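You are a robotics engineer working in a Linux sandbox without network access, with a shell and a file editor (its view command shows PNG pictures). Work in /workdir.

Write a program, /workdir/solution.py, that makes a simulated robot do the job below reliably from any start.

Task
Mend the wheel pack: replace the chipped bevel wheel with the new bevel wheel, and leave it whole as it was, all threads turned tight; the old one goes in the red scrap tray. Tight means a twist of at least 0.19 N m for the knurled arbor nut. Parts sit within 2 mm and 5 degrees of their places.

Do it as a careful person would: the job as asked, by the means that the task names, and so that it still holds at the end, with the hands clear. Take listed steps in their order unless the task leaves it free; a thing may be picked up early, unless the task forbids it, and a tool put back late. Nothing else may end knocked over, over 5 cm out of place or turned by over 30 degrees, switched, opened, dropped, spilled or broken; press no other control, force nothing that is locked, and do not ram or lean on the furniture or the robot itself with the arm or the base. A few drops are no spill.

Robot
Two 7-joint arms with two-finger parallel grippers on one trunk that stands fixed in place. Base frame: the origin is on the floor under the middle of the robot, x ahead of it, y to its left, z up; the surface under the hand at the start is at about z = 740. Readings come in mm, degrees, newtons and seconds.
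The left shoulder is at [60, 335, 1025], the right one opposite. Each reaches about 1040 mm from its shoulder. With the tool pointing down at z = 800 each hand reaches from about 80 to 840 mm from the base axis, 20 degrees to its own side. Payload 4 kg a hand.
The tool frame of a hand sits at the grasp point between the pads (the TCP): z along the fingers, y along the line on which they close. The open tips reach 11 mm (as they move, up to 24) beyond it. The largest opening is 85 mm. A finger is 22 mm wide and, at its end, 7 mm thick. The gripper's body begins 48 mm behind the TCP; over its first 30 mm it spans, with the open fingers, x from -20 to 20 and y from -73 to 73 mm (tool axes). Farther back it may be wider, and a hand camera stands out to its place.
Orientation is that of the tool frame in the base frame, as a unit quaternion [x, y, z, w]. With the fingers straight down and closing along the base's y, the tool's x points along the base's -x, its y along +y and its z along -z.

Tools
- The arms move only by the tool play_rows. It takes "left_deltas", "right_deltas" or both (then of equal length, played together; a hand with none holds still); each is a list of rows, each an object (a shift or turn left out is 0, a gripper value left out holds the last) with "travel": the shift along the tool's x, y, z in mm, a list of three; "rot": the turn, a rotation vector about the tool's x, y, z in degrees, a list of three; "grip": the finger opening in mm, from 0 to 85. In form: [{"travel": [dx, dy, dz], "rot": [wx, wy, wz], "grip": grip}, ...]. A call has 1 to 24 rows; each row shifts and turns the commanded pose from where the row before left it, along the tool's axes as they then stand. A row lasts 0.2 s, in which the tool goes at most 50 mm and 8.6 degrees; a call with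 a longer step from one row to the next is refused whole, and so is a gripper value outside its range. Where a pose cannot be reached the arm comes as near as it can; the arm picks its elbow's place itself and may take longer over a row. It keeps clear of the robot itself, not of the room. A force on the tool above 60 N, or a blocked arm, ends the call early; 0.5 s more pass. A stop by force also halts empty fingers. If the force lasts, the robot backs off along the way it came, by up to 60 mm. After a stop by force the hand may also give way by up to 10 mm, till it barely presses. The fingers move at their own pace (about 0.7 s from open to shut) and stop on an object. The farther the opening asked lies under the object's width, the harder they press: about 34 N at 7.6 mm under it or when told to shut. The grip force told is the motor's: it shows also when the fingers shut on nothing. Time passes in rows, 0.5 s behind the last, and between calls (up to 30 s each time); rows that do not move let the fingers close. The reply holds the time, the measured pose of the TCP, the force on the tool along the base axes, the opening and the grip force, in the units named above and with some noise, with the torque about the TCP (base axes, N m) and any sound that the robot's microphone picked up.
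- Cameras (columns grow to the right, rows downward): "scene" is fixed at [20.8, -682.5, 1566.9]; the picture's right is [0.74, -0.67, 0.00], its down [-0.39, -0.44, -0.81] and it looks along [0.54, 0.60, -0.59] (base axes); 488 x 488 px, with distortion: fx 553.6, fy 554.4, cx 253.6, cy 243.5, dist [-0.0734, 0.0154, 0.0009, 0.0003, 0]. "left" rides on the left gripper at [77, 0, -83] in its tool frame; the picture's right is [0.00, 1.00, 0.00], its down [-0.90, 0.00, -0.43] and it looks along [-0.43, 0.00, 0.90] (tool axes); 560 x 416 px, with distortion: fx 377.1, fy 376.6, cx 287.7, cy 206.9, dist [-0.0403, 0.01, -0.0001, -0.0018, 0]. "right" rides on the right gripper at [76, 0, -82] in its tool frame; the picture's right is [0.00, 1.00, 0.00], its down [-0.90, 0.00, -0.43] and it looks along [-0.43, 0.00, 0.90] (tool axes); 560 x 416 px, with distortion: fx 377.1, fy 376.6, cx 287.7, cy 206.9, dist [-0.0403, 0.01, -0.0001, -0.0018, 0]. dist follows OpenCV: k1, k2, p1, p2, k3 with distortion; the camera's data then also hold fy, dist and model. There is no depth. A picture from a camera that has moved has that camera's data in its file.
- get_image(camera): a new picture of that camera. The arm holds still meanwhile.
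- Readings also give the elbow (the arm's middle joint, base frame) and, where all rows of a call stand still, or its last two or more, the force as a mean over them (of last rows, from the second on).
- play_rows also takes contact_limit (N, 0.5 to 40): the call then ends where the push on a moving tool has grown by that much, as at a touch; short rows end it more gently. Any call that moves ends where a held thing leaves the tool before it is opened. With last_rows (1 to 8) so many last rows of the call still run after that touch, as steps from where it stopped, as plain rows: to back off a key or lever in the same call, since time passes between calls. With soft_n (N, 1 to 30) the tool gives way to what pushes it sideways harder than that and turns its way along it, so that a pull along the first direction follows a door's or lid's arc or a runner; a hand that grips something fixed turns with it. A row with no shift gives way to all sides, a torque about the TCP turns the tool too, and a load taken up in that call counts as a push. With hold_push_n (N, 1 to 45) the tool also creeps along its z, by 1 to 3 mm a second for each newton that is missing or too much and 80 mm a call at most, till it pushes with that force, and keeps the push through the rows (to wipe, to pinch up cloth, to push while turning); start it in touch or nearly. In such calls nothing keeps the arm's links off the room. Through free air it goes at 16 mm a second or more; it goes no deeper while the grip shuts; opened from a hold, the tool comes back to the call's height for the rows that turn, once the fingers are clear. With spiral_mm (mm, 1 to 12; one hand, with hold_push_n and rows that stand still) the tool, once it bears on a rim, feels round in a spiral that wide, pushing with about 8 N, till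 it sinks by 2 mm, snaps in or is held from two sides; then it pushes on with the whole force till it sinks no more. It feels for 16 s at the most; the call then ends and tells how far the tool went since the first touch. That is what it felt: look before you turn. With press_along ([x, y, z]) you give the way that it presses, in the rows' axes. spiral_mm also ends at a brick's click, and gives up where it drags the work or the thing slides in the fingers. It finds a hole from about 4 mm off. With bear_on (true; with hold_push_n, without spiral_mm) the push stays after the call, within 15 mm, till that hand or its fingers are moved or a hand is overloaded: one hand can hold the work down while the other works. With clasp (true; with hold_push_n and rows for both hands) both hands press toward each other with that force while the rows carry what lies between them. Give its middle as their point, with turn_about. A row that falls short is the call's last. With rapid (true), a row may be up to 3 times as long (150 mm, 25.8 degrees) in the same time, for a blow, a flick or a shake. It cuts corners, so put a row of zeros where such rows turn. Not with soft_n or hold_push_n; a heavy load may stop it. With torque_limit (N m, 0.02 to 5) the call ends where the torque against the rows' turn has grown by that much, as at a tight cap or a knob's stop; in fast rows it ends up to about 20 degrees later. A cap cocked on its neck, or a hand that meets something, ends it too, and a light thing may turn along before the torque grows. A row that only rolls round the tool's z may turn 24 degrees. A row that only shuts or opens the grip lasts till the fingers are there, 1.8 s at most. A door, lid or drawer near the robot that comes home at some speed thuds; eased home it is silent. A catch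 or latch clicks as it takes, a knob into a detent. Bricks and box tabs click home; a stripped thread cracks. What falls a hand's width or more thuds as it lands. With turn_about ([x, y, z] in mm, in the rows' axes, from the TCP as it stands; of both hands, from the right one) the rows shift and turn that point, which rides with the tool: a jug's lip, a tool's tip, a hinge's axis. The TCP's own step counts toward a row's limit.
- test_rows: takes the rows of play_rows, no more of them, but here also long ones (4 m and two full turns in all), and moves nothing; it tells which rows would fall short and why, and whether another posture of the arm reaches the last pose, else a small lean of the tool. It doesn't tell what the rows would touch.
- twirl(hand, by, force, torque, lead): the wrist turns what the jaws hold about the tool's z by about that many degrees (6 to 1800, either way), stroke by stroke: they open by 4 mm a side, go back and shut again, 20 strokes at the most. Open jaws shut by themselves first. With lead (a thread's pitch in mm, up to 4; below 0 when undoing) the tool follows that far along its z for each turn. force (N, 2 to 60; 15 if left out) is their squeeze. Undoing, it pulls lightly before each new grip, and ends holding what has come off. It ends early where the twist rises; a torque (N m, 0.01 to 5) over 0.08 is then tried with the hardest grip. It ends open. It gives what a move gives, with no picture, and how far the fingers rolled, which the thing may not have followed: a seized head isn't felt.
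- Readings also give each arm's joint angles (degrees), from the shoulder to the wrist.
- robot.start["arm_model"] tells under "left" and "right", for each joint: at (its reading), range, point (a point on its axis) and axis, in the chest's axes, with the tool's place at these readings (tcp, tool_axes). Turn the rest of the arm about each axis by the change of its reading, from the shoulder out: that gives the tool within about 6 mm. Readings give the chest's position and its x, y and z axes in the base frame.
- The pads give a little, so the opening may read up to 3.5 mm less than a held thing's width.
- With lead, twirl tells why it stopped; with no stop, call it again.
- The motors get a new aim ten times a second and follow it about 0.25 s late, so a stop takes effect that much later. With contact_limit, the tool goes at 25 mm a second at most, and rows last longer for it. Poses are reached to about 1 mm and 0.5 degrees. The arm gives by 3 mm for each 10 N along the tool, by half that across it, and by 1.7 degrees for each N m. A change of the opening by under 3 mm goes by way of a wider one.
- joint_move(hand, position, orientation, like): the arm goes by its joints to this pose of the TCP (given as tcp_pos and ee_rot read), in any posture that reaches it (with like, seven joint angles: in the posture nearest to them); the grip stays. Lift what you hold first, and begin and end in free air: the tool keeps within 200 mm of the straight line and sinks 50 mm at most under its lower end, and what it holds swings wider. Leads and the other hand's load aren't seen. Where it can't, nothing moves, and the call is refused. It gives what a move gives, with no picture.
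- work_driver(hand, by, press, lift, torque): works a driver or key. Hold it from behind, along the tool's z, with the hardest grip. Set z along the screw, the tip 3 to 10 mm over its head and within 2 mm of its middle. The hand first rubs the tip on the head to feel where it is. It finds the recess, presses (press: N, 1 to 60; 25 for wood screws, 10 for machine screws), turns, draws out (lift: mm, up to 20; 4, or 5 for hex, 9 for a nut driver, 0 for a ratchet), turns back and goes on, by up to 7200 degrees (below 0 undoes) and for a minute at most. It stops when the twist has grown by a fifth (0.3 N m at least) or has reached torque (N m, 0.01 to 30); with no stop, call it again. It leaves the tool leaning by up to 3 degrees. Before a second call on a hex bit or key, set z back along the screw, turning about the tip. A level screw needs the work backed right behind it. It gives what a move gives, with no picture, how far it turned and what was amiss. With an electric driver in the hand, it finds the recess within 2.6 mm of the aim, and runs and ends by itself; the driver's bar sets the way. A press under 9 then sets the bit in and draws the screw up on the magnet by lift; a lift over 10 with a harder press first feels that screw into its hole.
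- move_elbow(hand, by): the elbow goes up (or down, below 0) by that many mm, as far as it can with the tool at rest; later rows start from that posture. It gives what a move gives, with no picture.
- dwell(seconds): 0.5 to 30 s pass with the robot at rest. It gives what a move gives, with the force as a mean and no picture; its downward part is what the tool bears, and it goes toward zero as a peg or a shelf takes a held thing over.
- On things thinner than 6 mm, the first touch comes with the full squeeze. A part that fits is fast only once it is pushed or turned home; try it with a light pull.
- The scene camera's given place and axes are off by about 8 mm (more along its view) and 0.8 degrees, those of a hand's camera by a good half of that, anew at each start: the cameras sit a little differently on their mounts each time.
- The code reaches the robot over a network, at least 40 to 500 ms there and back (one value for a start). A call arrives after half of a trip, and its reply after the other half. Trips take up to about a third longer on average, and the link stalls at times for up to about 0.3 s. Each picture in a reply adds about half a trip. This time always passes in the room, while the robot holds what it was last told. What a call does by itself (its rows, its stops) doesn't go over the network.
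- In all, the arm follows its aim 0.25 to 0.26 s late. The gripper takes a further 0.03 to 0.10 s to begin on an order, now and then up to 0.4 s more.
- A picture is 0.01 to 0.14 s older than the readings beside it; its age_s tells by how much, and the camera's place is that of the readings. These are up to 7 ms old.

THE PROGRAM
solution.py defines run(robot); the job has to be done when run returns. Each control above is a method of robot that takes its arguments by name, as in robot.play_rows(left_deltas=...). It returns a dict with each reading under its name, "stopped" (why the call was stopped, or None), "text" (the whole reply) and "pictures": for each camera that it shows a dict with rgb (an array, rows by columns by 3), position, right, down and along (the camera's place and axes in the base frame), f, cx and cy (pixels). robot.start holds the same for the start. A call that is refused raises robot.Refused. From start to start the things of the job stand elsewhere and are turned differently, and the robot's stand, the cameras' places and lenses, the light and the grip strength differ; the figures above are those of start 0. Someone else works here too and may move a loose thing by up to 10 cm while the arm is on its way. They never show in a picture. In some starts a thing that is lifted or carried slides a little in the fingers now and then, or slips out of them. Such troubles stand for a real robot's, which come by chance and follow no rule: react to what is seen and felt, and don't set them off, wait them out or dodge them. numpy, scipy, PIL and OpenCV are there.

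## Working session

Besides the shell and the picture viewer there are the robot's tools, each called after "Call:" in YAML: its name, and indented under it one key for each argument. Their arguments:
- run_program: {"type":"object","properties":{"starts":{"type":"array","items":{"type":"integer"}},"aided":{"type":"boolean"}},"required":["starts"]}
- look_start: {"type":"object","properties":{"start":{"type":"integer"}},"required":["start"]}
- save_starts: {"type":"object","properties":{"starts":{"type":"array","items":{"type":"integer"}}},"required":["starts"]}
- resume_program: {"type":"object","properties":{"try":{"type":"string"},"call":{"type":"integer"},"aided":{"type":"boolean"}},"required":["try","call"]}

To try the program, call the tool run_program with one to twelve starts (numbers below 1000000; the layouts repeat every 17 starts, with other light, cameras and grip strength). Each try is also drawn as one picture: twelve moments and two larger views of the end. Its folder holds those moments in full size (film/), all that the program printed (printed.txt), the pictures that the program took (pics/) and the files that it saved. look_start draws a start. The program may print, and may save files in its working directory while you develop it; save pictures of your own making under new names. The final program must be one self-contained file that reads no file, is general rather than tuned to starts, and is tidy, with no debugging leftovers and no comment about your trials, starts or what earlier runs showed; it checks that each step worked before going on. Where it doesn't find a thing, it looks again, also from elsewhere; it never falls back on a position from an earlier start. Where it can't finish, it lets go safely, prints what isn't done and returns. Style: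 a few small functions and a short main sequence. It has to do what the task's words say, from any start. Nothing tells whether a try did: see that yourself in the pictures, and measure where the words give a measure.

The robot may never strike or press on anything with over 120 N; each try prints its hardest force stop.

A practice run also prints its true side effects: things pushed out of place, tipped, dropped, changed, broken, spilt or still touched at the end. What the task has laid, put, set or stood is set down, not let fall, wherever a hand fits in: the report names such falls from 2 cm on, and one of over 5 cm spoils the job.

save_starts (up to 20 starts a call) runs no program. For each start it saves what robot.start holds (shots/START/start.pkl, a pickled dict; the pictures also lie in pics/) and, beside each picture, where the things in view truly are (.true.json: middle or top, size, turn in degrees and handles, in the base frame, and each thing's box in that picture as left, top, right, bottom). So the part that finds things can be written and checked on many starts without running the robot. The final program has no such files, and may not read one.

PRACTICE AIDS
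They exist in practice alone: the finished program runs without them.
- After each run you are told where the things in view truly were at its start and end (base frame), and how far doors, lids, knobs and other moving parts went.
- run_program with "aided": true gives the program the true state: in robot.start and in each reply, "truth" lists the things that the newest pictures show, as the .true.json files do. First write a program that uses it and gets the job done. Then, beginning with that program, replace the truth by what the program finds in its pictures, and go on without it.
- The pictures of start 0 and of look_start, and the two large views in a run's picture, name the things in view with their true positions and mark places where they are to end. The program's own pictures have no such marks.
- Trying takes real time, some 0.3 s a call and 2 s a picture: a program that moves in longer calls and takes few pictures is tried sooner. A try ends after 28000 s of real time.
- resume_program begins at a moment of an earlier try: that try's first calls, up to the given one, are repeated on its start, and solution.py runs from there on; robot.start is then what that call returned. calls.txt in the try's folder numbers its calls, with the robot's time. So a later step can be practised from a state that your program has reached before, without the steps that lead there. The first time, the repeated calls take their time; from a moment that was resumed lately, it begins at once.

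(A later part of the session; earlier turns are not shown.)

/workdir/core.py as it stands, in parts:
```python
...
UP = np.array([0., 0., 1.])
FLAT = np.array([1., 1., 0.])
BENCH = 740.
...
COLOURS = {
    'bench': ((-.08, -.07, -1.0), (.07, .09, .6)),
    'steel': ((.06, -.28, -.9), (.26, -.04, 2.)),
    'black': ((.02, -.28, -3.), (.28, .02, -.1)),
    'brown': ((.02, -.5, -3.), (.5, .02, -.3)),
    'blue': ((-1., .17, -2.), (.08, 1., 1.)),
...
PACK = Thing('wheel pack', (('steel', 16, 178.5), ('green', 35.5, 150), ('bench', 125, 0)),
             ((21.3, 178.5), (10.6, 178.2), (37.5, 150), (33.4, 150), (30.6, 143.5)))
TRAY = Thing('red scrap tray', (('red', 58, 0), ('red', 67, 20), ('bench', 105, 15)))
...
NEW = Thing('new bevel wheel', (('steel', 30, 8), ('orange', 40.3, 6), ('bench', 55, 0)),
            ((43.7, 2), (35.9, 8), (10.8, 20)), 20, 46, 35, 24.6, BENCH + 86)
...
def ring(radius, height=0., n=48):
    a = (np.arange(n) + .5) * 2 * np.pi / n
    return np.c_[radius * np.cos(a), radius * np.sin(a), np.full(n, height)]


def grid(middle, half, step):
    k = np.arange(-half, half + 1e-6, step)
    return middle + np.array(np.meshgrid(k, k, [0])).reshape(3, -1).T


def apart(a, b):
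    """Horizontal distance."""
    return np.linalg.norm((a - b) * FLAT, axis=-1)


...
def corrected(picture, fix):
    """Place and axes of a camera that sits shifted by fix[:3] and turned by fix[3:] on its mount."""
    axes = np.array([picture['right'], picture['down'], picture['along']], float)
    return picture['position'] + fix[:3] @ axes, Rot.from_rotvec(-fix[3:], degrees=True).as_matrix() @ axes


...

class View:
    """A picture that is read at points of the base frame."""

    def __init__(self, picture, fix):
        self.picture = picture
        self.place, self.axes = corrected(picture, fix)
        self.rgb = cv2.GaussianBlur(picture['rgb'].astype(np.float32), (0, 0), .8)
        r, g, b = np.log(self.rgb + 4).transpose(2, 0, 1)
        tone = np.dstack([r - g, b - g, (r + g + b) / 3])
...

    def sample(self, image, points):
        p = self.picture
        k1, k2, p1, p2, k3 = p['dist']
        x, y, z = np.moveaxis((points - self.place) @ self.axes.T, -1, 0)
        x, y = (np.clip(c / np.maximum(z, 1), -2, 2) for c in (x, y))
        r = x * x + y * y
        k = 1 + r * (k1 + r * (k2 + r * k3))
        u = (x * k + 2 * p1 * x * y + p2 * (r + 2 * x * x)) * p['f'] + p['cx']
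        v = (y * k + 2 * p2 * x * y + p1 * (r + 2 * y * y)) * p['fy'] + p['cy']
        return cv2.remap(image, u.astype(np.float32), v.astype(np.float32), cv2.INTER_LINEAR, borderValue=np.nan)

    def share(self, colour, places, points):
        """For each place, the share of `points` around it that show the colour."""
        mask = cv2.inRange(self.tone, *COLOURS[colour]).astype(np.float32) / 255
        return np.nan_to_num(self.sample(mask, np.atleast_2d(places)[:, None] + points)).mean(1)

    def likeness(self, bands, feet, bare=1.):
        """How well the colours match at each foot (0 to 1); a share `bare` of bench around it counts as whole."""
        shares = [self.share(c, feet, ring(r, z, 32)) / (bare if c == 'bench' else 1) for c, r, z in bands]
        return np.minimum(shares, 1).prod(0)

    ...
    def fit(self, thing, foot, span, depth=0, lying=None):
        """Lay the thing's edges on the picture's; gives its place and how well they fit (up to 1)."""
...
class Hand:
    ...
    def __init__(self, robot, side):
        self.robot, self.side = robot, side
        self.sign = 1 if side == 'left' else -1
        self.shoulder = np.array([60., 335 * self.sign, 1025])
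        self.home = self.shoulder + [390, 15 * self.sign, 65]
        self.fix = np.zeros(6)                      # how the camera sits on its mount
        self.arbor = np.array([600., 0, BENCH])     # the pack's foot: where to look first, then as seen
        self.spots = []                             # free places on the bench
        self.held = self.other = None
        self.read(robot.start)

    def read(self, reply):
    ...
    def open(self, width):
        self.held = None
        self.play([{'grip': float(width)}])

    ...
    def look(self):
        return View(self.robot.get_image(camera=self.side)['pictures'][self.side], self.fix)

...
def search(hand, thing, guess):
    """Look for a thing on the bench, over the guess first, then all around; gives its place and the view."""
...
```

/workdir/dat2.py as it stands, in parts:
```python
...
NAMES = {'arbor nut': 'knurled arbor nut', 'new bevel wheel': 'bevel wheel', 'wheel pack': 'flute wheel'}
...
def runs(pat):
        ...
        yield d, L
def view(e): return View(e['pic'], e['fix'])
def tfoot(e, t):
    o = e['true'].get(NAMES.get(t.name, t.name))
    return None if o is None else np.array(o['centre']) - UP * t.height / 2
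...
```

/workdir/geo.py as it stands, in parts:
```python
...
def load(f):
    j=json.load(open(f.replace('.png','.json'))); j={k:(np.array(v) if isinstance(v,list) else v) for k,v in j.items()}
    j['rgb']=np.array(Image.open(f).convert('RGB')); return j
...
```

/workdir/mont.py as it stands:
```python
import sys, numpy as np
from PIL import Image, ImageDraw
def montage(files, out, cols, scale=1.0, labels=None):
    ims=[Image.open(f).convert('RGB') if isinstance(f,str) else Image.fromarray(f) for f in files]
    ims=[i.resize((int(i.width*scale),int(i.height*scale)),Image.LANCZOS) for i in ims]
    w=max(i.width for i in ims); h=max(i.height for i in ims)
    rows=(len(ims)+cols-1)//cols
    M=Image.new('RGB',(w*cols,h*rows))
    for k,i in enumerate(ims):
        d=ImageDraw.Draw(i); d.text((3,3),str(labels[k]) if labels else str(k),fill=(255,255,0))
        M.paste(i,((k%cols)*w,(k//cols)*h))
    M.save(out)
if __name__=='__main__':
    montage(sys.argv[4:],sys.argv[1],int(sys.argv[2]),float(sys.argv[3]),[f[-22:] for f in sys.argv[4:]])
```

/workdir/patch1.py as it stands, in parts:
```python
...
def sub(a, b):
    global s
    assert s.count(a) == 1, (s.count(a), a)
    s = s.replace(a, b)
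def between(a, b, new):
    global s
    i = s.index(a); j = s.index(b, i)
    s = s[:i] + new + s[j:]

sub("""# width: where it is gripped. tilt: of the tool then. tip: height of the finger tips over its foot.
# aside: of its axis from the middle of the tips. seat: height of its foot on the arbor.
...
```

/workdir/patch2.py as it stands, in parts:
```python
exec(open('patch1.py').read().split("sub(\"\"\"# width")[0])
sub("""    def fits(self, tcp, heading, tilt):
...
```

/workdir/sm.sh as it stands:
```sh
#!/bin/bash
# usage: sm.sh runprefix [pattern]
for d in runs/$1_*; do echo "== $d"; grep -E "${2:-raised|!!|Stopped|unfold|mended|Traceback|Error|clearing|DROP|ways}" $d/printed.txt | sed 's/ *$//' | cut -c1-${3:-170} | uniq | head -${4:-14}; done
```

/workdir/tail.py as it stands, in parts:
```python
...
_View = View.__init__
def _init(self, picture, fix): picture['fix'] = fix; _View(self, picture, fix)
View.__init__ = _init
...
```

```bash
cd /workdir && ./sm.sh 023 "" 200 24; cat runs/023_start38/printed.txt | sed 's/ *$//' | cut -c1-200 | tail -22
```

```text
== runs/023_start34
186 !! ['lay_on_bench:arbor'] ['heard: thud']
187 !! ['lay_on_bench:arbor'] ['stopped in row 4 (left hand): the held thing left the tool; the commanded pose is now the measured one']
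187 raised in lay_on_bench:arbor Lost('the arbor nut slipped out of the fingers')
383 !! ['thread_on:middle'] ['heard: thud', 'stopped in row 8 (left hand): the held thing left the tool; the commanded pose is now the measured one']
383 raised in thread_on:middle Lost('the middle spacer slipped out of the fingers')
The wheel pack is mended.
== runs/023_start35
The wheel pack is mended.
== runs/023_start36
The wheel pack is mended.
== runs/023_start37
The wheel pack is mended.
== runs/023_start38
87 raised in search:wheel Stranded('the wheel pack was not found')
Stopped: the wheel pack was not found. Not done: chipped wheel into the tray, new wheel onto the arbor, pack whole and nut tight.
== runs/023_start39
262 !! ['lay_on_bench:middle'] ['heard: thud']
262 raised in lay_on_bench:middle Lost('the middle spacer slipped out of the fingers')
266 ways right [377.  -49.5 740. ] [(34, -20, 45, 40), (34, 0, 45, 60), (16, -20, -45, 40)] {'centre': [378.0, -49.0, 757.0], 'yaw': -47.0, 'tilt': 90}
439 !! ['take_from_bench:cup'] ['stopped in row 7 (right hand): the held thing left the tool; the commanded pose is now the measured one']
439 raised in take_from_bench:cup Lost('the cup wheel slipped out of the fingers')
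The wheel pack is mended.
== runs/023_start40
204 !! ['lay_on_bench:arbor'] ['heard: thud', 'stopped in row 3 (left hand): the held thing left the tool; the commanded pose is now the measured one']
204 raised in lay_on_bench:arbor Lost('the arbor nut slipped out of the fingers')
256 raised in lay_on_bench:arbor Trouble('there is no room on the bench for the arbor nut')
Stopped: there is no room on the bench for the arbor nut. Not done: chipped wheel into the tray, new wheel onto the arbor, pack whole and nut tight.
283 raised in lay_on_bench:arbor Trouble('there is no room on the bench for the arbor nut')
while clearing away, there is no room on the bench for the arbor nut
== runs/023_start41
The wheel pack is mended.
== runs/023_start42
221 !! ['free_spots'] ['heard: thud', 'stopped in row 12 (left hand): the held thing left the tool; the commanded pose is now the measured one']
221 raised in free_spots Lost('the arbor nut slipped out of the fingers')
243 !! ['take_from_bench:arbor'] ['left hand out of reach, approached as far as the arm can: row 4 (row 4: joint 1 at its end (1 is at the shoulder); short by 30.0 m']
252 unfold left ['take_from_bench:arbor'] 45 -> 0
299 raised in lay_on_bench:arbor Trouble('there is no room on the bench for the arbor nut')
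Stopped: there is no room on the bench for the arbor nut. Not done: chipped wheel into the tray, new wheel onto the arbor, pack whole and nut tight.
323 !! ['lay_on_bench:arbor'] ['heard: thud']
325 !! ['lay_on_bench:arbor'] ['stopped in row 1 (left hand): the held thing left the tool; the commanded pose is now the measured one']
325 raised in lay_on_bench:arbor Lost('the arbor nut slipped out of the fingers')
while clearing away, the arbor nut slipped out of the fingers
== runs/023_start43
The wheel pack is mended.
== runs/023_start44
212 !! ['lay_on_bench:arbor'] ['heard: thud']
214 !! ['lay_on_bench:arbor'] ['stopped in row 1 (left hand): the held thing left the tool; the commanded pose is now the measured one']
214 raised in lay_on_bench:arbor Lost('the arbor nut slipped out of the fingers')
399 !! ['take_from_bench:new'] ['stopped in row 7 (left hand): the held thing left the tool; the commanded pose is now the measured one']
399 raised in take_from_bench:new Lost('the new bevel wheel slipped out of the fingers')
637 raised in screw_on:arbor Lost('the nut slid past the thread and was turned over')
The wheel pack is mended.
== runs/023_start45
The wheel pack is mended.
19   find 4 wheel pack [651.1 -27.9 740. ] (array([-3.9, -5.9,  0. ]), 0)
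23   fit 6 ['calibrate'] wheel pack [651.3 -28.1 743.4] q 0.76 moved [ 0.2 -0.2  3.4] err [-3.7 -6.1  3.4]
27   fit 8 ['calibrate'] wheel pack [647.6 -21.9 740.9] q 0.73 moved [-3.7  6.2  0.9] err [-7.4  0.1  0.9]
31   fit 10 ['calibrate'] wheel pack [654.5 -22.2 740.3] q 0.72 moved [-0.1 -0.5  0.3] err [-0.5 -0.2  0.3]
35   fit 12 ['calibrate'] wheel pack [654.8 -22.3 740.3] q 0.73 moved [ 0.  -0.3  0.3] err [-0.2 -0.3  0.3]
35 misfit 0.21
35 calib left [-6.92, 0.33, 4.03, 0.09, -0.08, 0.19] arbor [654.9 -22.1 740. ] err [-0.1 -0.1  0. ]
41   fit 15 ['search:new'] new bevel wheel [487.   77.1 740. ] q 0.84 moved [-1.1 -0.6  0. ] err [0.  1.1 0. ]
41   find 15 new bevel wheel [487.   77.1 740. ] (array([0. , 1.1, 0. ]), 0)
49   find 19 wheel pack None None
52   find 21 wheel pack None None
56   find 23 wheel pack None None
60   find 25 wheel pack None None
62   find 27 wheel pack None None
67   find 29 wheel pack None None
71   find 31 wheel pack None None
76   find 33 wheel pack None None
81   find 35 wheel pack None None
87   find 37 wheel pack None None
87 raised in search:wheel Stranded('the wheel pack was not found')
Stopped: the wheel pack was not found. Not done: chipped wheel into the tray, new wheel onto the arbor, pack whole and nut tight.
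```

```bash
cd /workdir && cat > t17.py <<'E'
from dat2 import *
from mont import montage
import sys
PAL={'bench':(60,60,160),'steel':(255,255,255),'black':(110,110,110),'brown':(140,80,20),'blue':(0,200,255),'green':(0,220,0),'orange':(255,160,0),'red':(255,0,0)}
def masks(v):
    out=np.zeros(v.rgb.shape,np.uint8)
    for c in ('bench','brown','black','steel','blue','green','orange','red'):
        out[cv2.inRange(v.tone,*COLOURS[c])>0]=PAL[c]
    return out
if __name__=='__main__':
    ims=[];lab=[]
    for a in sys.argv[1:]:
        run,ns=a.split(':')
        for d,L in runs(run):
            for e in L:
                if str(e['pic']['n']) in ns.split(','):
                    v=view(e); ims+=[e['pic']['rgb'],masks(v)]; lab+=[f"{d[5:]} {e['pic']['n']} {e['tag'][-30:]}",'']
    montage(ims,'view/a.png',4,.8,lab)
E
python - <<'E'
from dat2 import *
for r in ('023_start40','023_start42'):
  for d,L in runs(r): print([(e['pic']['n'],e['tag'][-10:]) for e in L if 'lay_on' in e['tag'] or 'free' in e['tag']][:14])
E
grep spots runs/023_start4[02]/printed.txt | sed 's/ *$//'
```

```text
[(33, 'free_spots'), (101, 'ench:arbor'), (103, 'ench:arbor'), (105, 'ench:arbor'), (107, 'ench:arbor'), (109, 'ench:arbor'), (111, 'free_spots'), (113, 'ench:arbor'), (115, 'ench:arbor'), (117, 'ench:arbor'), (140, 'ench:arbor'), (142, 'free_spots'), (144, 'ench:arbor'), (147, 'ench:arbor')]
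[(35, 'free_spots'), (99, 'ench:arbor'), (101, 'ench:arbor'), (103, 'ench:arbor'), (105, 'ench:arbor'), (107, 'ench:arbor'), (137, 'free_spots'), (139, 'ench:arbor'), (141, 'ench:arbor'), (143, 'ench:arbor'), (145, 'ench:arbor'), (148, 'ench:arbor'), (150, 'free_spots'), (152, 'ench:arbor')]
runs/023_start40/printed.txt:61 spots [[435.0, -12.0], [435.0, 88.0], [505.0, -102.0], [345.0, 38.0], [405.0, 188.0]]
runs/023_start40/printed.txt:194 spots [[315.0, -12.0], [275.0, -102.0], [255.0, 68.0], [365.0, 68.0], [435.0, -12.0]]
runs/023_start40/printed.txt:234 spots [[315.0, -12.0], [285.0, -112.0], [245.0, 58.0], [355.0, 78.0], [435.0, -12.0]]
runs/023_start40/printed.txt:247 spots [[305.0, -22.0], [245.0, -142.0], [305.0, 78.0], [345.0, -112.0], [385.0, 18.0]]
runs/023_start40/printed.txt:261 spots [[305.0, -12.0], [245.0, -142.0], [385.0, 48.0], [245.0, 68.0], [345.0, -102.0]]
runs/023_start40/printed.txt:274 spots [[305.0, -22.0], [245.0, -142.0], [305.0, 78.0], [345.0, -112.0], [385.0, 18.0]]
runs/023_start42/printed.txt:74 spots [[285.0, 18.0], [395.0, -22.0], [385.0, 78.0], [495.0, -92.0], [315.0, -82.0]]
runs/023_start42/printed.txt:221 !! ['free_spots'] ['heard: thud', 'stopped in row 12 (left hand): the held thing left the tool; the commanded pose is now the measured one']
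runs/023_start42/printed.txt:221 raised in free_spots Lost('the arbor nut slipped out of the fingers')
runs/023_start42/printed.txt:269 spots [[265.0, -72.0], [335.0, 8.0], [195.0, 8.0], [425.0, -42.0], [385.0, 118.0]]
runs/023_start42/printed.txt:286 spots [[275.0, -72.0], [335.0, 8.0], [185.0, -32.0], [425.0, -42.0], [385.0, 118.0]]
runs/023_start42/printed.txt:303 spots [[265.0, -72.0], [335.0, 8.0], [205.0, 8.0], [425.0, -42.0], [385.0, 118.0]]
runs/023_start42/printed.txt:320 spots [[265.0, -72.0], [335.0, 8.0], [195.0, 8.0], [425.0, -42.0], [385.0, 118.0]]
```

```bash
cd /workdir && python t17.py 023_start38:19,4 023_start40:33,101,103,111 023_start42:35,99
```

```text
(no output)
```

View /workdir/view/a.png

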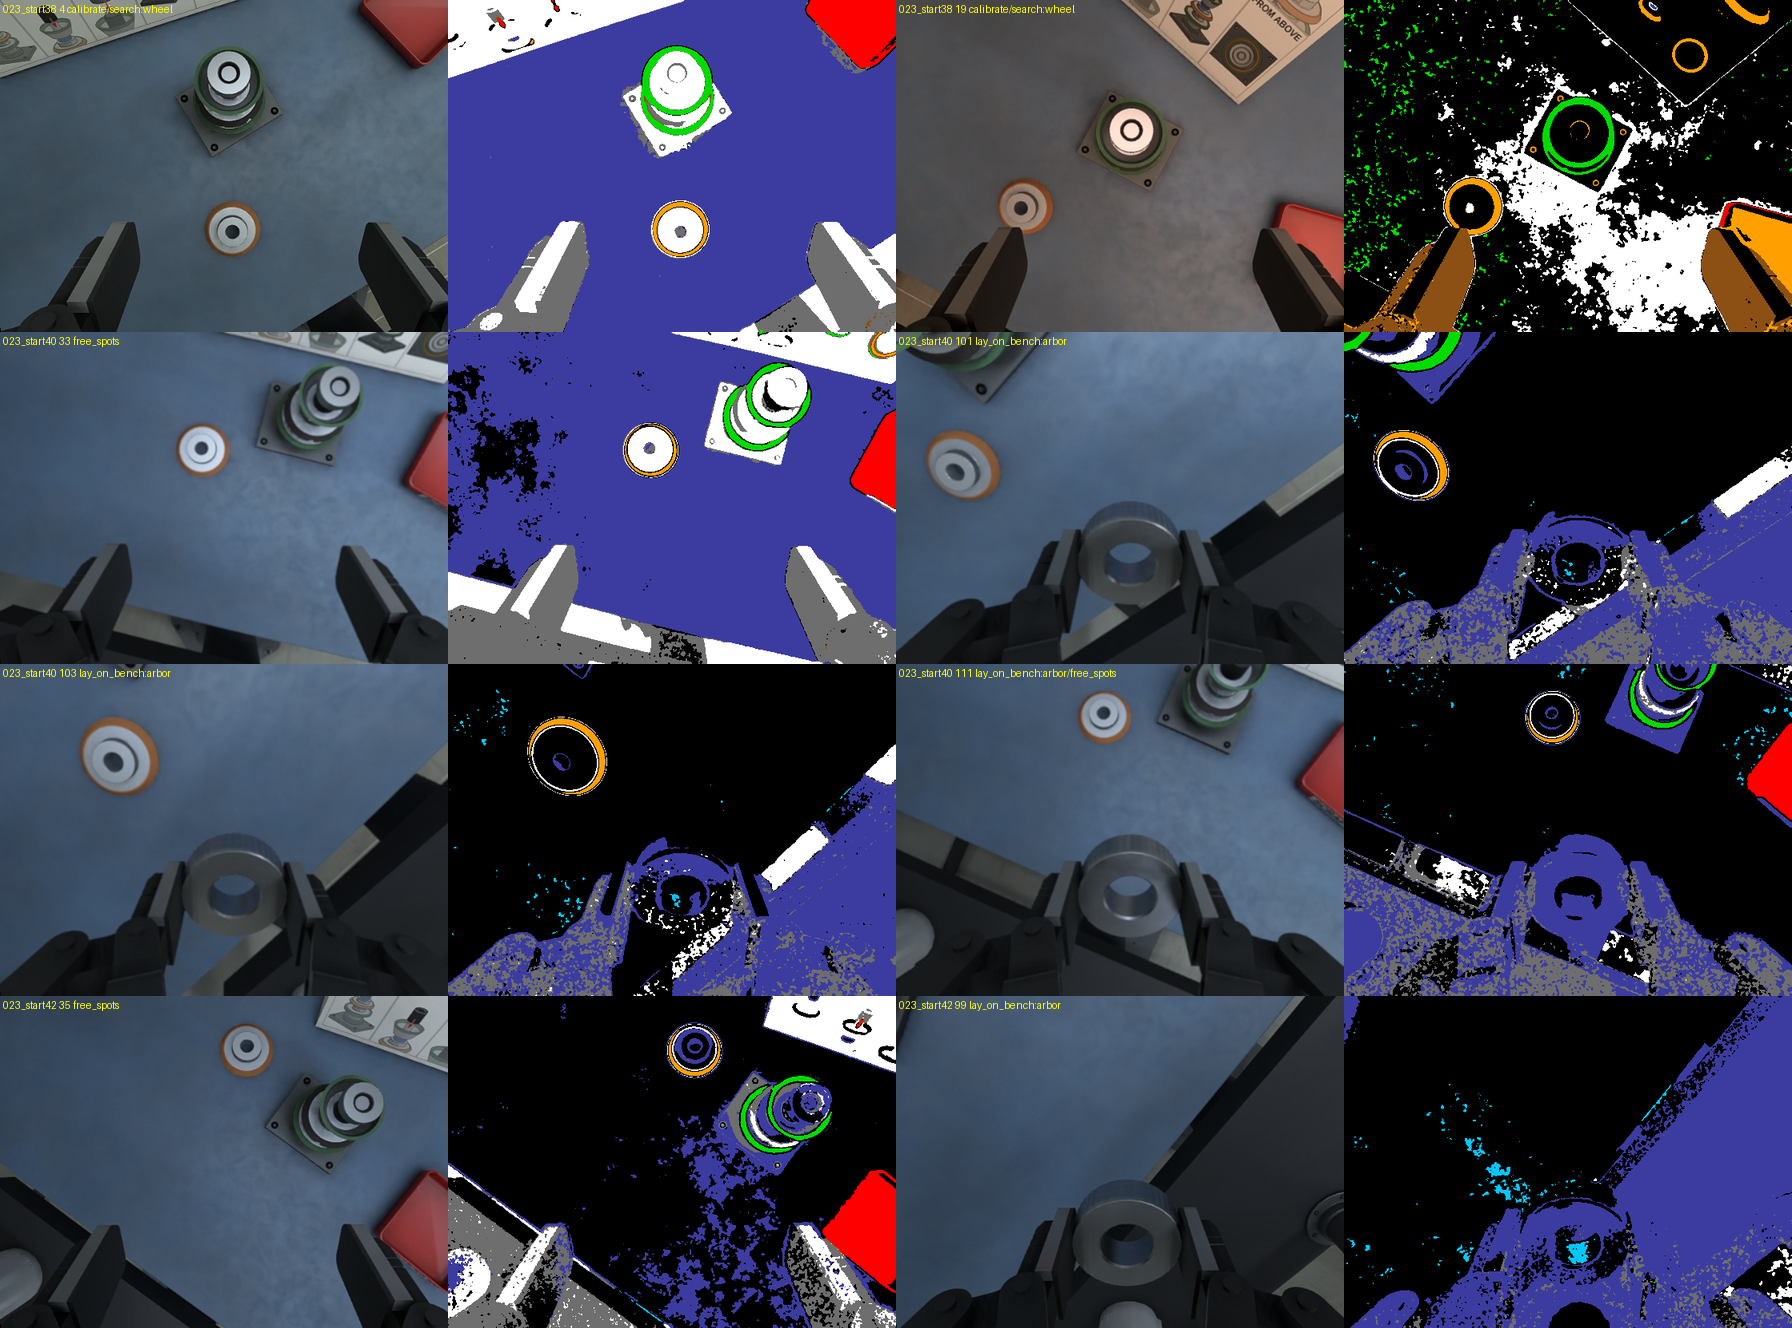

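Call:
save_starts:
  starts: [100,101,102,103,104,105,106,107,108,109,110,111,112,113,114,115,116,117,118,119]

```text
shots/100: start.pkl, pics/000_scene.true.json, pics/000_right.true.json, pics/000_left.true.json
shots/101: start.pkl, pics/000_scene.true.json, pics/000_right.true.json, pics/000_left.true.json
shots/102: start.pkl, pics/000_scene.true.json, pics/000_right.true.json, pics/000_left.true.json
shots/103: start.pkl, pics/000_scene.true.json, pics/000_right.true.json, pics/000_left.true.json
shots/104: start.pkl, pics/000_scene.true.json, pics/000_right.true.json, pics/000_left.true.json
shots/105: start.pkl, pics/000_scene.true.json, pics/000_right.true.json, pics/000_left.true.json
shots/106: start.pkl, pics/000_scene.true.json, pics/000_right.true.json, pics/000_left.true.json
shots/107: start.pkl, pics/000_scene.true.json, pics/000_right.true.json, pics/000_left.true.json
shots/108: start.pkl, pics/000_scene.true.json, pics/000_right.true.json, pics/000_left.true.json
shots/109: start.pkl, pics/000_scene.true.json, pics/000_right.true.json, pics/000_left.true.json
shots/110: start.pkl, pics/000_scene.true.json, pics/000_right.true.json, pics/000_left.true.json
shots/111: start.pkl, pics/000_scene.true.json, pics/000_right.true.json, pics/000_left.true.json
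shots/112: start.pkl, pics/000_scene.true.json, pics/000_right.true.json, pics/000_left.true.json
shots/113: start.pkl, pics/000_scene.true.json, pics/000_right.true.json, pics/000_left.true.json
shots/114: start.pkl, pics/000_scene.true.json, pics/000_right.true.json, pics/000_left.true.json
shots/115: start.pkl, pics/000_scene.true.json, pics/000_right.true.json, pics/000_left.true.json
shots/116: start.pkl, pics/000_scene.true.json, pics/000_right.true.json, pics/000_left.true.json
shots/117: start.pkl, pics/000_scene.true.json, pics/000_right.true.json, pics/000_left.true.json
shots/118: start.pkl, pics/000_scene.true.json, pics/000_right.true.json, pics/000_left.true.json
shots/119: start.pkl, pics/000_scene.true.json, pics/000_right.true.json, pics/000_left.true.json
```

Call:
save_starts:
  starts: [120,121,122,123,124,125,126,127,128,129,130,131,132,133,134,135,136,137,138,139]

```text
shots/120: start.pkl, pics/000_scene.true.json, pics/000_right.true.json, pics/000_left.true.json
shots/121: start.pkl, pics/000_scene.true.json, pics/000_right.true.json, pics/000_left.true.json
shots/122: start.pkl, pics/000_scene.true.json, pics/000_right.true.json, pics/000_left.true.json
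shots/123: start.pkl, pics/000_scene.true.json, pics/000_right.true.json, pics/000_left.true.json
shots/124: start.pkl, pics/000_scene.true.json, pics/000_right.true.json, pics/000_left.true.json
shots/125: start.pkl, pics/000_scene.true.json, pics/000_right.true.json, pics/000_left.true.json
shots/126: start.pkl, pics/000_scene.true.json, pics/000_right.true.json, pics/000_left.true.json
shots/127: start.pkl, pics/000_scene.true.json, pics/000_right.true.json, pics/000_left.true.json
shots/128: start.pkl, pics/000_scene.true.json, pics/000_right.true.json, pics/000_left.true.json
shots/129: start.pkl, pics/000_scene.true.json, pics/000_right.true.json, pics/000_left.true.json
shots/130: start.pkl, pics/000_scene.true.json, pics/000_right.true.json, pics/000_left.true.json
shots/131: start.pkl, pics/000_scene.true.json, pics/000_right.true.json, pics/000_left.true.json
shots/132: start.pkl, pics/000_scene.true.json, pics/000_right.true.json, pics/000_left.true.json
shots/133: start.pkl, pics/000_scene.true.json, pics/000_right.true.json, pics/000_left.true.json
shots/134: start.pkl, pics/000_scene.true.json, pics/000_right.true.json, pics/000_left.true.json
shots/135: start.pkl, pics/000_scene.true.json, pics/000_right.true.json, pics/000_left.true.json
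shots/136: start.pkl, pics/000_scene.true.json, pics/000_right.true.json, pics/000_left.true.json
shots/137: start.pkl, pics/000_scene.true.json, pics/000_right.true.json, pics/000_left.true.json
shots/138: start.pkl, pics/000_scene.true.json, pics/000_right.true.json, pics/000_left.true.json
shots/139: start.pkl, pics/000_scene.true.json, pics/000_right.true.json, pics/000_left.true.json
```

Call:
save_starts:
  starts: [140,141,142,143,144,145,146,147,148,149,150,151,152,153,154,155,156,157,158,159]

```text
shots/140: start.pkl, pics/000_scene.true.json, pics/000_right.true.json, pics/000_left.true.json
shots/141: start.pkl, pics/000_scene.true.json, pics/000_right.true.json, pics/000_left.true.json
shots/142: start.pkl, pics/000_scene.true.json, pics/000_right.true.json, pics/000_left.true.json
shots/143: start.pkl, pics/000_scene.true.json, pics/000_right.true.json, pics/000_left.true.json
shots/144: start.pkl, pics/000_scene.true.json, pics/000_right.true.json, pics/000_left.true.json
shots/145: start.pkl, pics/000_scene.true.json, pics/000_right.true.json, pics/000_left.true.json
shots/146: start.pkl, pics/000_scene.true.json, pics/000_right.true.json, pics/000_left.true.json
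shots/147: start.pkl, pics/000_scene.true.json, pics/000_right.true.json, pics/000_left.true.json
shots/148: start.pkl, pics/000_scene.true.json, pics/000_right.true.json, pics/000_left.true.json
shots/149: start.pkl, pics/000_scene.true.json, pics/000_right.true.json, pics/000_left.true.json
shots/150: start.pkl, pics/000_scene.true.json, pics/000_right.true.json, pics/000_left.true.json
shots/151: start.pkl, pics/000_scene.true.json, pics/000_right.true.json, pics/000_left.true.json
shots/152: start.pkl, pics/000_scene.true.json, pics/000_right.true.json, pics/000_left.true.json
shots/153: start.pkl, pics/000_scene.true.json, pics/000_right.true.json, pics/000_left.true.json
shots/154: start.pkl, pics/000_scene.true.json, pics/000_right.true.json, pics/000_left.true.json
shots/155: start.pkl, pics/000_scene.true.json, pics/000_right.true.json, pics/000_left.true.json
shots/156: start.pkl, pics/000_scene.true.json, pics/000_right.true.json, pics/000_left.true.json
shots/157: start.pkl, pics/000_scene.true.json, pics/000_right.true.json, pics/000_left.true.json
shots/158: start.pkl, pics/000_scene.true.json, pics/000_right.true.json, pics/000_left.true.json
shots/159: start.pkl, pics/000_scene.true.json, pics/000_right.true.json, pics/000_left.true.json
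```

```bash
cd /workdir && cat > t18.py <<'E'
from dat2 import *
from mont import montage
rows=[]
for s in range(100,160):
    P=pickle.load(open(f'shots/{s}/start.pkl','rb'))['pictures']
    for c in ('left','right'):
        p=P[c]; v=View(p,np.zeros(6))
        r,g,b=np.log(v.rgb+4).transpose(2,0,1); tone=np.dstack([r-g,b-g,(r+g+b)/3])
        pts=grid(np.r_[p['position'][:2],BENCH],150,6); pts=pts[pts[:,0]>330]
        t=v.sample(tone,pts[None])[0]; t=t[~np.isnan(t[:,0])]
        if len(t)<50: continue
        m=np.median(t,0)
        rows.append((s,c,m,np.percentile(t,[10,90],axis=0)-m,p['rgb'],np.exp(m[2])))
M=np.array([r[2] for r in rows]); np.set_printoptions(precision=2)
print(len(M),np.percentile(np.c_[M,M[:,1]-M[:,0],np.exp(M[:,2])],[0,5,25,50,75,95,100],axis=0))
o=np.argsort(M[:,1]-M[:,0]); o2=np.argsort(M[:,2]); o3=np.argsort(M[:,1]+M[:,0])
pick=list(o[:4])+list(o[-4:])+list(o2[:2])+list(o2[-2:])+list(o3[:2])+list(o3[-2:])
montage([rows[i][4] for i in pick],'view/a.png',4,.6,[f'{rows[i][0]} {rows[i][1]} {rows[i][2]}' for i in pick])
E
python t18.py
```

```text
120 [[ -0.22   0.02   4.29   0.07  72.67]
 [ -0.18   0.05   4.61   0.14 100.4 ]
 [ -0.15   0.08   4.73   0.19 113.35]
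 [ -0.13   0.11   4.79   0.23 120.47]
 [ -0.11   0.14   4.86   0.29 128.64]
 [ -0.07   0.18   4.97   0.34 144.19]
 [ -0.02   0.2    5.07   0.42 159.95]]
```

View /workdir/view/a.png

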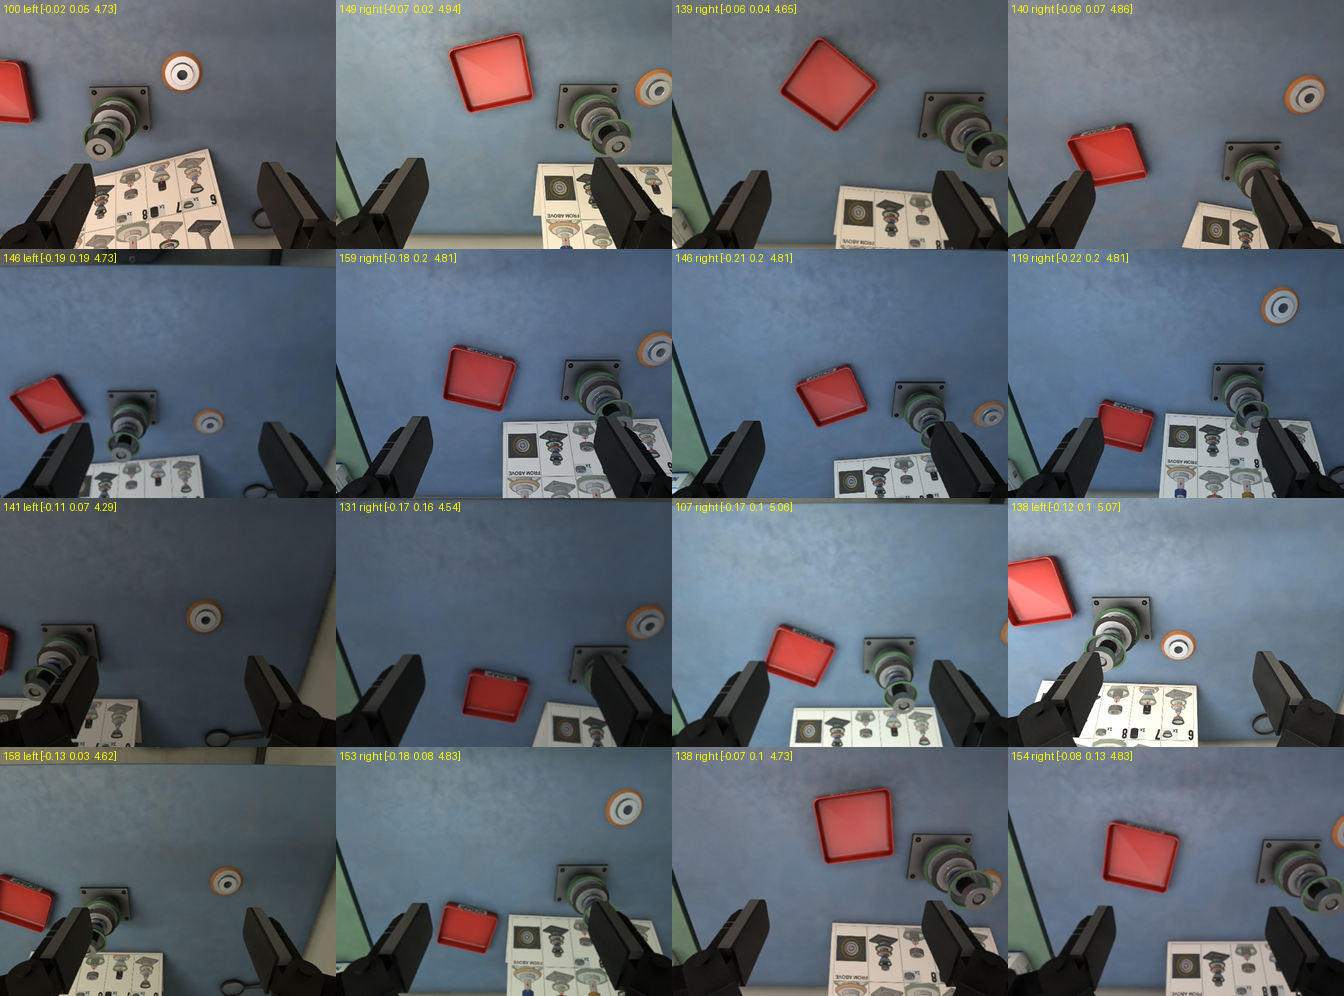

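```bash
cd /workdir && cat > patch3.py <<'E'
exec(open('patch1.py').read().split("sub(\"\"\"# width")[0])
between("class View:", "    def sample", '''def tones(picture):
    """The smoothed picture, and each pixel's (log R/G, log B/G, log brightness)."""
    rgb = cv2.GaussianBlur(picture['rgb'].astype(np.float32), (0, 0), .8)
    r, g, b = np.log(rgb + 4).transpose(2, 0, 1)
    return rgb, np.dstack([r - g, b - g, (r + g + b) / 3])


def bench_tone(picture):
    """How a camera renders the bench, which is the bluer half of a picture from above."""
    tone = tones(picture)[1]
    blue = tone[..., 1] - tone[..., 0]
    return np.median(tone[blue >= np.median(blue)], axis=0)


class View:
    """A picture that is read at points of the base frame, with its colours relative to the bench's."""

    def __init__(self, picture, fix, bench):
        self.picture = picture
        self.place, self.axes = corrected(picture, fix)
        self.rgb, tone = tones(picture)
        for _ in range(2):
            alike = tone[np.linalg.norm(tone[..., :2] - bench[:2], axis=2) < .08]
            bench = np.median(alike, axis=0) if len(alike) else bench
        self.tone = tone - bench

''')
sub("""        self.arbor = np.array([600.""", """        self.bench = bench_tone(robot.start['pictures'][side])
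        self.arbor = np.array([600.""")
sub("['pictures'][self.side], self.fix)", "['pictures'][self.side], self.fix, self.bench)")
open('core.py', 'w').write(s)
s = open('tail.py').read()
sub("def _init(self, picture, fix): picture['fix'] = fix; _View(self, picture, fix)", "def _init(self, picture, fix, bench): picture['fix'] = fix; picture['bench'] = bench; _View(self, picture, fix, bench)")
open('tail.py', 'w').write(s)
s = open('dat2.py').read()
sub("        for e in L:\n", "        first = {}\n        for e in L:\n            if e['side'] not in first: first[e['side']] = e['pic'].get('bench', bench_tone(e['pic']))\n            e['bench'] = first[e['side']]\n")
sub("View(e['pic'], e['fix'])", "View(e['pic'], e['fix'], e['bench'])")
open('dat2.py', 'w').write(s)
E
python patch3.py && python t17.py 023_start38:19,4 023_start40:33,101,103,111 023_start42:35,99
```

```text
(no output)
```

View /workdir/view/a.png

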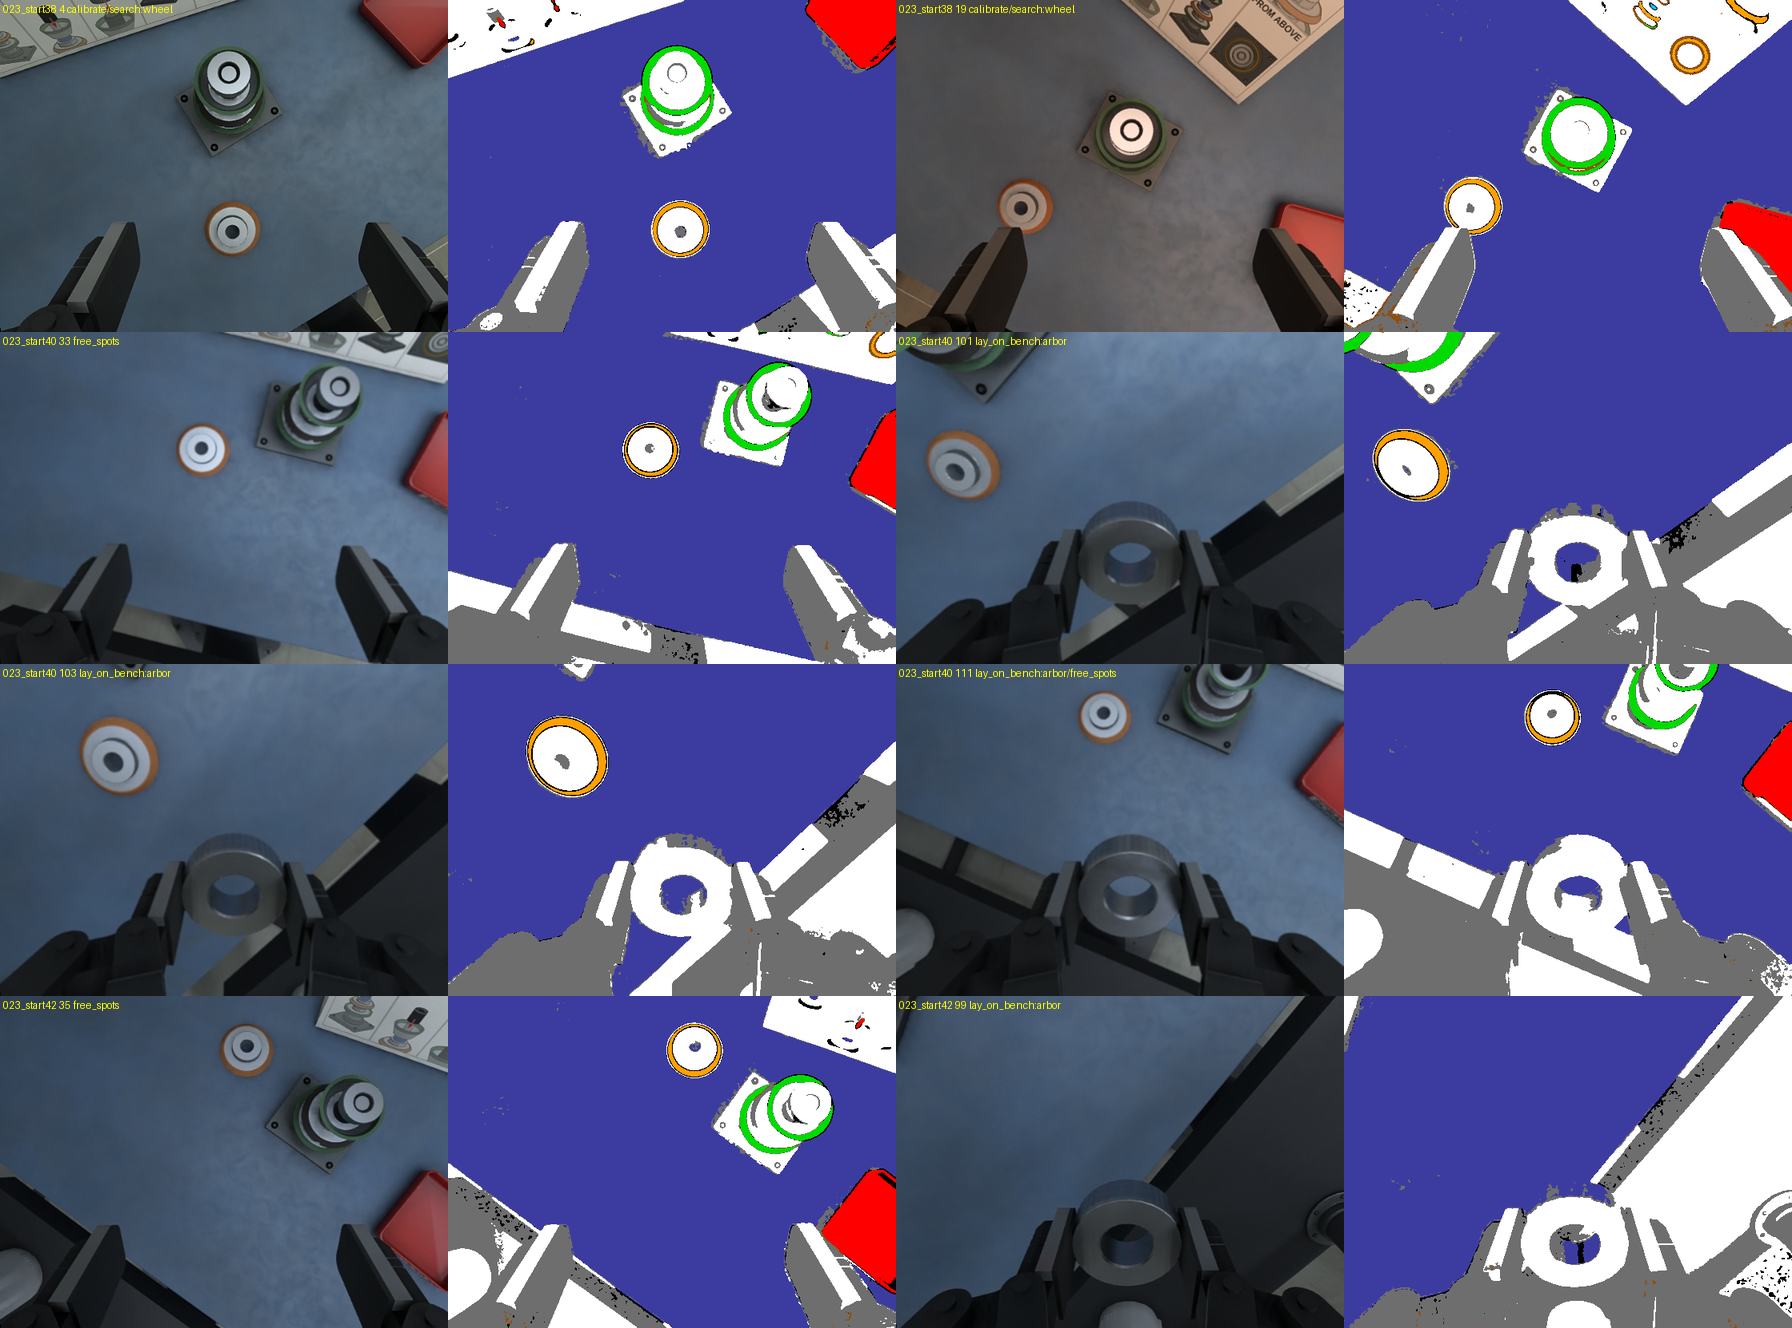

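```bash
cd /workdir && cat > t19.py <<'E'
from dat2 import *
import json, collections
np.set_printoptions(precision=2)
T=collections.defaultdict(list); Q=collections.defaultdict(list)
def note(v,t,foot,label):
    for c,r,z in t.bands:
        x=v.sample(v.tone,(foot+ring(r,z,32))[None])[0]
        if np.isnan(x).any() or c=='bench': continue
        T[t.name,c,r].append((np.median(x,0),v.share(c,foot,ring(r,z,32))[0],label))
for d,L in runs('02[23]_*'):
    for e in L:
        t=e['thing']
        if t is None or t in (TRAY,PACK) or not re.search(r'(search|take_from_bench):\w+$',e['tag']): continue
        f=tfoot(e,t); o=e['true'].get(NAMES.get(t.name,t.name))
        if f is None or f[2]>745 or 20<(o.get('tilt') or 0)<160: continue
        v=view(e)
        if apart(f,v.place)>170: continue
        foot,q=v.fit(t,f*FLAT+UP*BENCH,5); note(v,t,foot,(d[5:],e['pic']['n']))
        k='search' if 'search' in e['tag'] else 'close'
        Q[t.name,k].append((round(float(q),2),round(float(v.likeness(t.bands if k=='search' else [b for b in t.bands if b[0]!='bench'],foot,.6)[0]),2),d[5:],e['pic']['n']))
for s in range(100,160):
    P=pickle.load(open(f'shots/{s}/start.pkl','rb'))['pictures']
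    for c in ('left','right'):
        v=View(P[c],np.zeros(6),bench_tone(P[c])); tr=json.load(open(f'shots/{s}/pics/000_{c}.true.json'))
        tr=tr['things'] if isinstance(tr,dict) else tr
        for o in tr:
            t={'bevel wheel':NEW,'red scrap tray':TRAY}.get(o['name'])
            if t is None: continue
            f=np.r_[o['centre'][:2],BENCH]
            if np.isnan(v.sample(v.rgb,(f+ring(75))[None])).any(): continue
            if t is NEW:
                foot,q=v.fit(t,f,14); note(v,t,foot,(s,c)); Q[t.name,'start'].append((round(float(q),2),round(float(v.likeness(t.bands,foot,.6)[0]),2),s,c))
            else: note(v,t,f,(s,c))
for k,x in T.items():
    a=np.array([i[0] for i in x]); print(k,len(x),'min',a.min(0),'p5',np.percentile(a,5,axis=0),'p95',np.percentile(a,95,axis=0),'max',a.max(0),COLOURS[k[1]],[(round(float(i[1]),2),i[2]) for i in sorted(x,key=lambda i:i[1])[:2]])
for k,x in Q.items(): print(k,len(x),'lowq',sorted(x)[:2],'low like',sorted(x,key=lambda i:i[1])[:3])
E
time python t19.py
```

```text
('new bevel wheel', 'steel', 30) 136 min [ 0.12 -0.18 -0.15] p5 [ 0.13 -0.16  0.09] p95 [ 0.16 -0.1   0.85] max [ 0.21 -0.07  0.92] ((0.06, -0.28, -0.9), (0.26, -0.04, 2.0)) [(0.81, (155, 'right')), (0.84, (104, 'right'))]
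('new bevel wheel', 'orange', 40.3) 135 min [ 0.23 -0.67 -0.54] p5 [ 0.48 -0.66 -0.38] p95 [ 0.59 -0.44 -0.06] max [ 0.6  -0.18 -0.01] ((0.28, -1.0, -2.0), (0.9, -0.36, 1.0)) [(0.31, (155, 'right')), (0.33, (104, 'right'))]
('long spacer', 'black', 13.3) 63 min [ 0.12 -0.19 -1.38] p5 [ 0.13 -0.19 -1.29] p95 [ 0.16 -0.1  -0.17] max [ 0.16 -0.1  -0.16] ((0.02, -0.28, -3.0), (0.28, 0.02, -0.1)) [(0.83, ('022_start28', 158)), (0.9, ('023_start45', 257))]
('middle spacer', 'blue', 13.8) 45 min [-0.46  0.21 -0.76] p5 [-0.44  0.24 -0.68] p95 [-0.08  0.45  0.17] max [-0.03  0.46  0.21] ((-1.0, 0.17, -2.0), (0.08, 1.0, 1.0)) [(0.85, ('023_start45', 212)), (0.88, ('022_start28', 280))]
('cup wheel', 'steel', 17) 48 min [ 0.08 -0.17 -0.14] p5 [ 0.11 -0.17  0.04] p95 [ 0.17 -0.1   0.86] max [ 0.19 -0.1   0.87] ((0.06, -0.28, -0.9), (0.26, -0.04, 2.0)) [(1.0, ('022_start13', 243)), (1.0, ('022_start13', 247))]
('cup wheel', 'green', 35.5) 48 min [-0.15 -0.45 -0.47] p5 [-0.14 -0.45 -0.39] p95 [-0.12 -0.39 -0.11] max [-0.12 -0.38 -0.1 ] ((-0.4, -0.8, -2.0), (0.02, -0.22, 1.0)) [(1.0, ('022_start13', 243)), (1.0, ('022_start13', 247))]
('arbor nut', 'steel', 13.5) 113 min [ 0.1  -0.23 -0.42] p5 [ 0.11 -0.22 -0.34] p95 [ 0.16 -0.09  0.92] max [ 0.2  -0.07  0.96] ((0.06, -0.28, -0.9), (0.26, -0.04, 2.0)) [(0.72, ('022_start13', 370)), (1.0, ('022_start13', 285))]
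('arbor nut', 'steel', 19) 113 min [ 0.1  -0.23 -0.36] p5 [ 0.11 -0.21 -0.3 ] p95 [ 0.16 -0.1   0.9 ] max [ 0.2  -0.07  0.95] ((0.06, -0.28, -0.9), (0.26, -0.04, 2.0)) [(0.66, ('022_start13', 370)), (1.0, ('022_start13', 285))]
('red scrap tray', 'red', 58) 33 min [ 0.73 -0.22 -0.29] p5 [ 0.76 -0.2  -0.25] p95 [ 1.08 -0.15  0.04] max [ 1.12 -0.15  0.06] ((0.45, -0.34, -2.0), (1.5, 0.15, 1.0)) [(0.81, (105, 'left')), (0.93, (152, 'left'))]
('red scrap tray', 'red', 67) 32 min [ 0.83 -0.24 -0.45] p5 [ 0.85 -0.22 -0.41] p95 [ 1.15 -0.17 -0.13] max [ 1.2  -0.16 -0.11] ((0.45, -0.34, -2.0), (1.5, 0.15, 1.0)) [(0.68, (137, 'right')), (0.72, (147, 'left'))]
('new bevel wheel', 'search') 30 lowq [(0.7, 0.76, '023_start39', 15), (0.73, 0.77, '022_start5', 15)] low like [(0.7, 0.76, '023_start39', 15), (0.73, 0.77, '022_start5', 15), (0.73, 0.84, '023_start44', 15)]
('long spacer', 'search') 21 lowq [(0.56, 1.0, '022_start28', 321), (0.58, 1.0, '023_start36', 242)] low like [(0.6, 1.0, '022_start13', 133), (0.59, 1.0, '022_start13', 265), (0.62, 1.0, '022_start2', 144)]
('long spacer', 'close') 42 lowq [(0.5, 1.0, '022_start7', 307), (0.51, 1.0, '023_start36', 249)] low like [(0.65, 0.83, '022_start28', 158), (0.68, 0.9, '023_start45', 257), (0.56, 1.0, '022_start13', 137)]
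('new bevel wheel', 'close') 31 lowq [(0.61, 0.73, '022_start28', 237), (0.73, 0.84, '022_start28', 250)] low like [(0.61, 0.73, '022_start28', 237), (0.76, 0.82, '023_start43', 175), (0.78, 0.84, '022_start21', 213)]
('middle spacer', 'search') 15 lowq [(0.72, 1.0, '022_start28', 273), (0.73, 1.0, '023_start34', 237)] low like [(0.75, 1.0, '022_start13', 221), (0.79, 1.0, '022_start21', 244), (0.72, 1.0, '022_start28', 273)]
('middle spacer', 'close') 30 lowq [(0.55, 1.0, '022_start13', 229), (0.56, 0.88, '022_start28', 280)] low like [(0.58, 0.85, '023_start45', 212), (0.56, 0.88, '022_start28', 280), (0.62, 0.99, '023_start39', 170)]
('cup wheel', 'search') 16 lowq [(0.75, 1.0, '022_start28', 297), (0.76, 1.0, '023_start36', 218)] low like [(0.77, 1.0, '022_start13', 243), (0.78, 1.0, '022_start21', 263), (0.75, 1.0, '022_start28', 297)]
('cup wheel', 'close') 32 lowq [(0.66, 1.0, '022_start13', 249), (0.66, 1.0, '022_start7', 282)] low like [(0.69, 1.0, '022_start13', 247), (0.66, 1.0, '022_start13', 249), (0.78, 1.0, '022_start21', 267)]
('arbor nut', 'search') 41 lowq [(0.51, 0.37, '022_start13', 370), (0.77, 1.0, '023_start40', 127)] low like [(0.51, 0.37, '022_start13', 370), (0.8, 0.95, '022_start13', 373), (0.89, 1.0, '022_start13', 285)]
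('arbor nut', 'close') 72 lowq [(0.55, 1.0, '023_start40', 135), (0.57, 1.0, '022_start7', 331)] low like [(0.61, 1.0, '022_start13', 289), (0.6, 1.0, '022_start13', 295), (0.64, 1.0, '022_start13', 339)]
('new bevel wheel', 'start') 75 lowq [(0.48, 0.25, 155, 'right'), (0.54, 0.39, 101, 'right')] low like [(0.48, 0.25, 155, 'right'), (0.55, 0.28, 104, 'right'), (0.54, 0.39, 101, 'right')]
real	0m56.219s
user	0m48.855s
sys	0m5.234s
```

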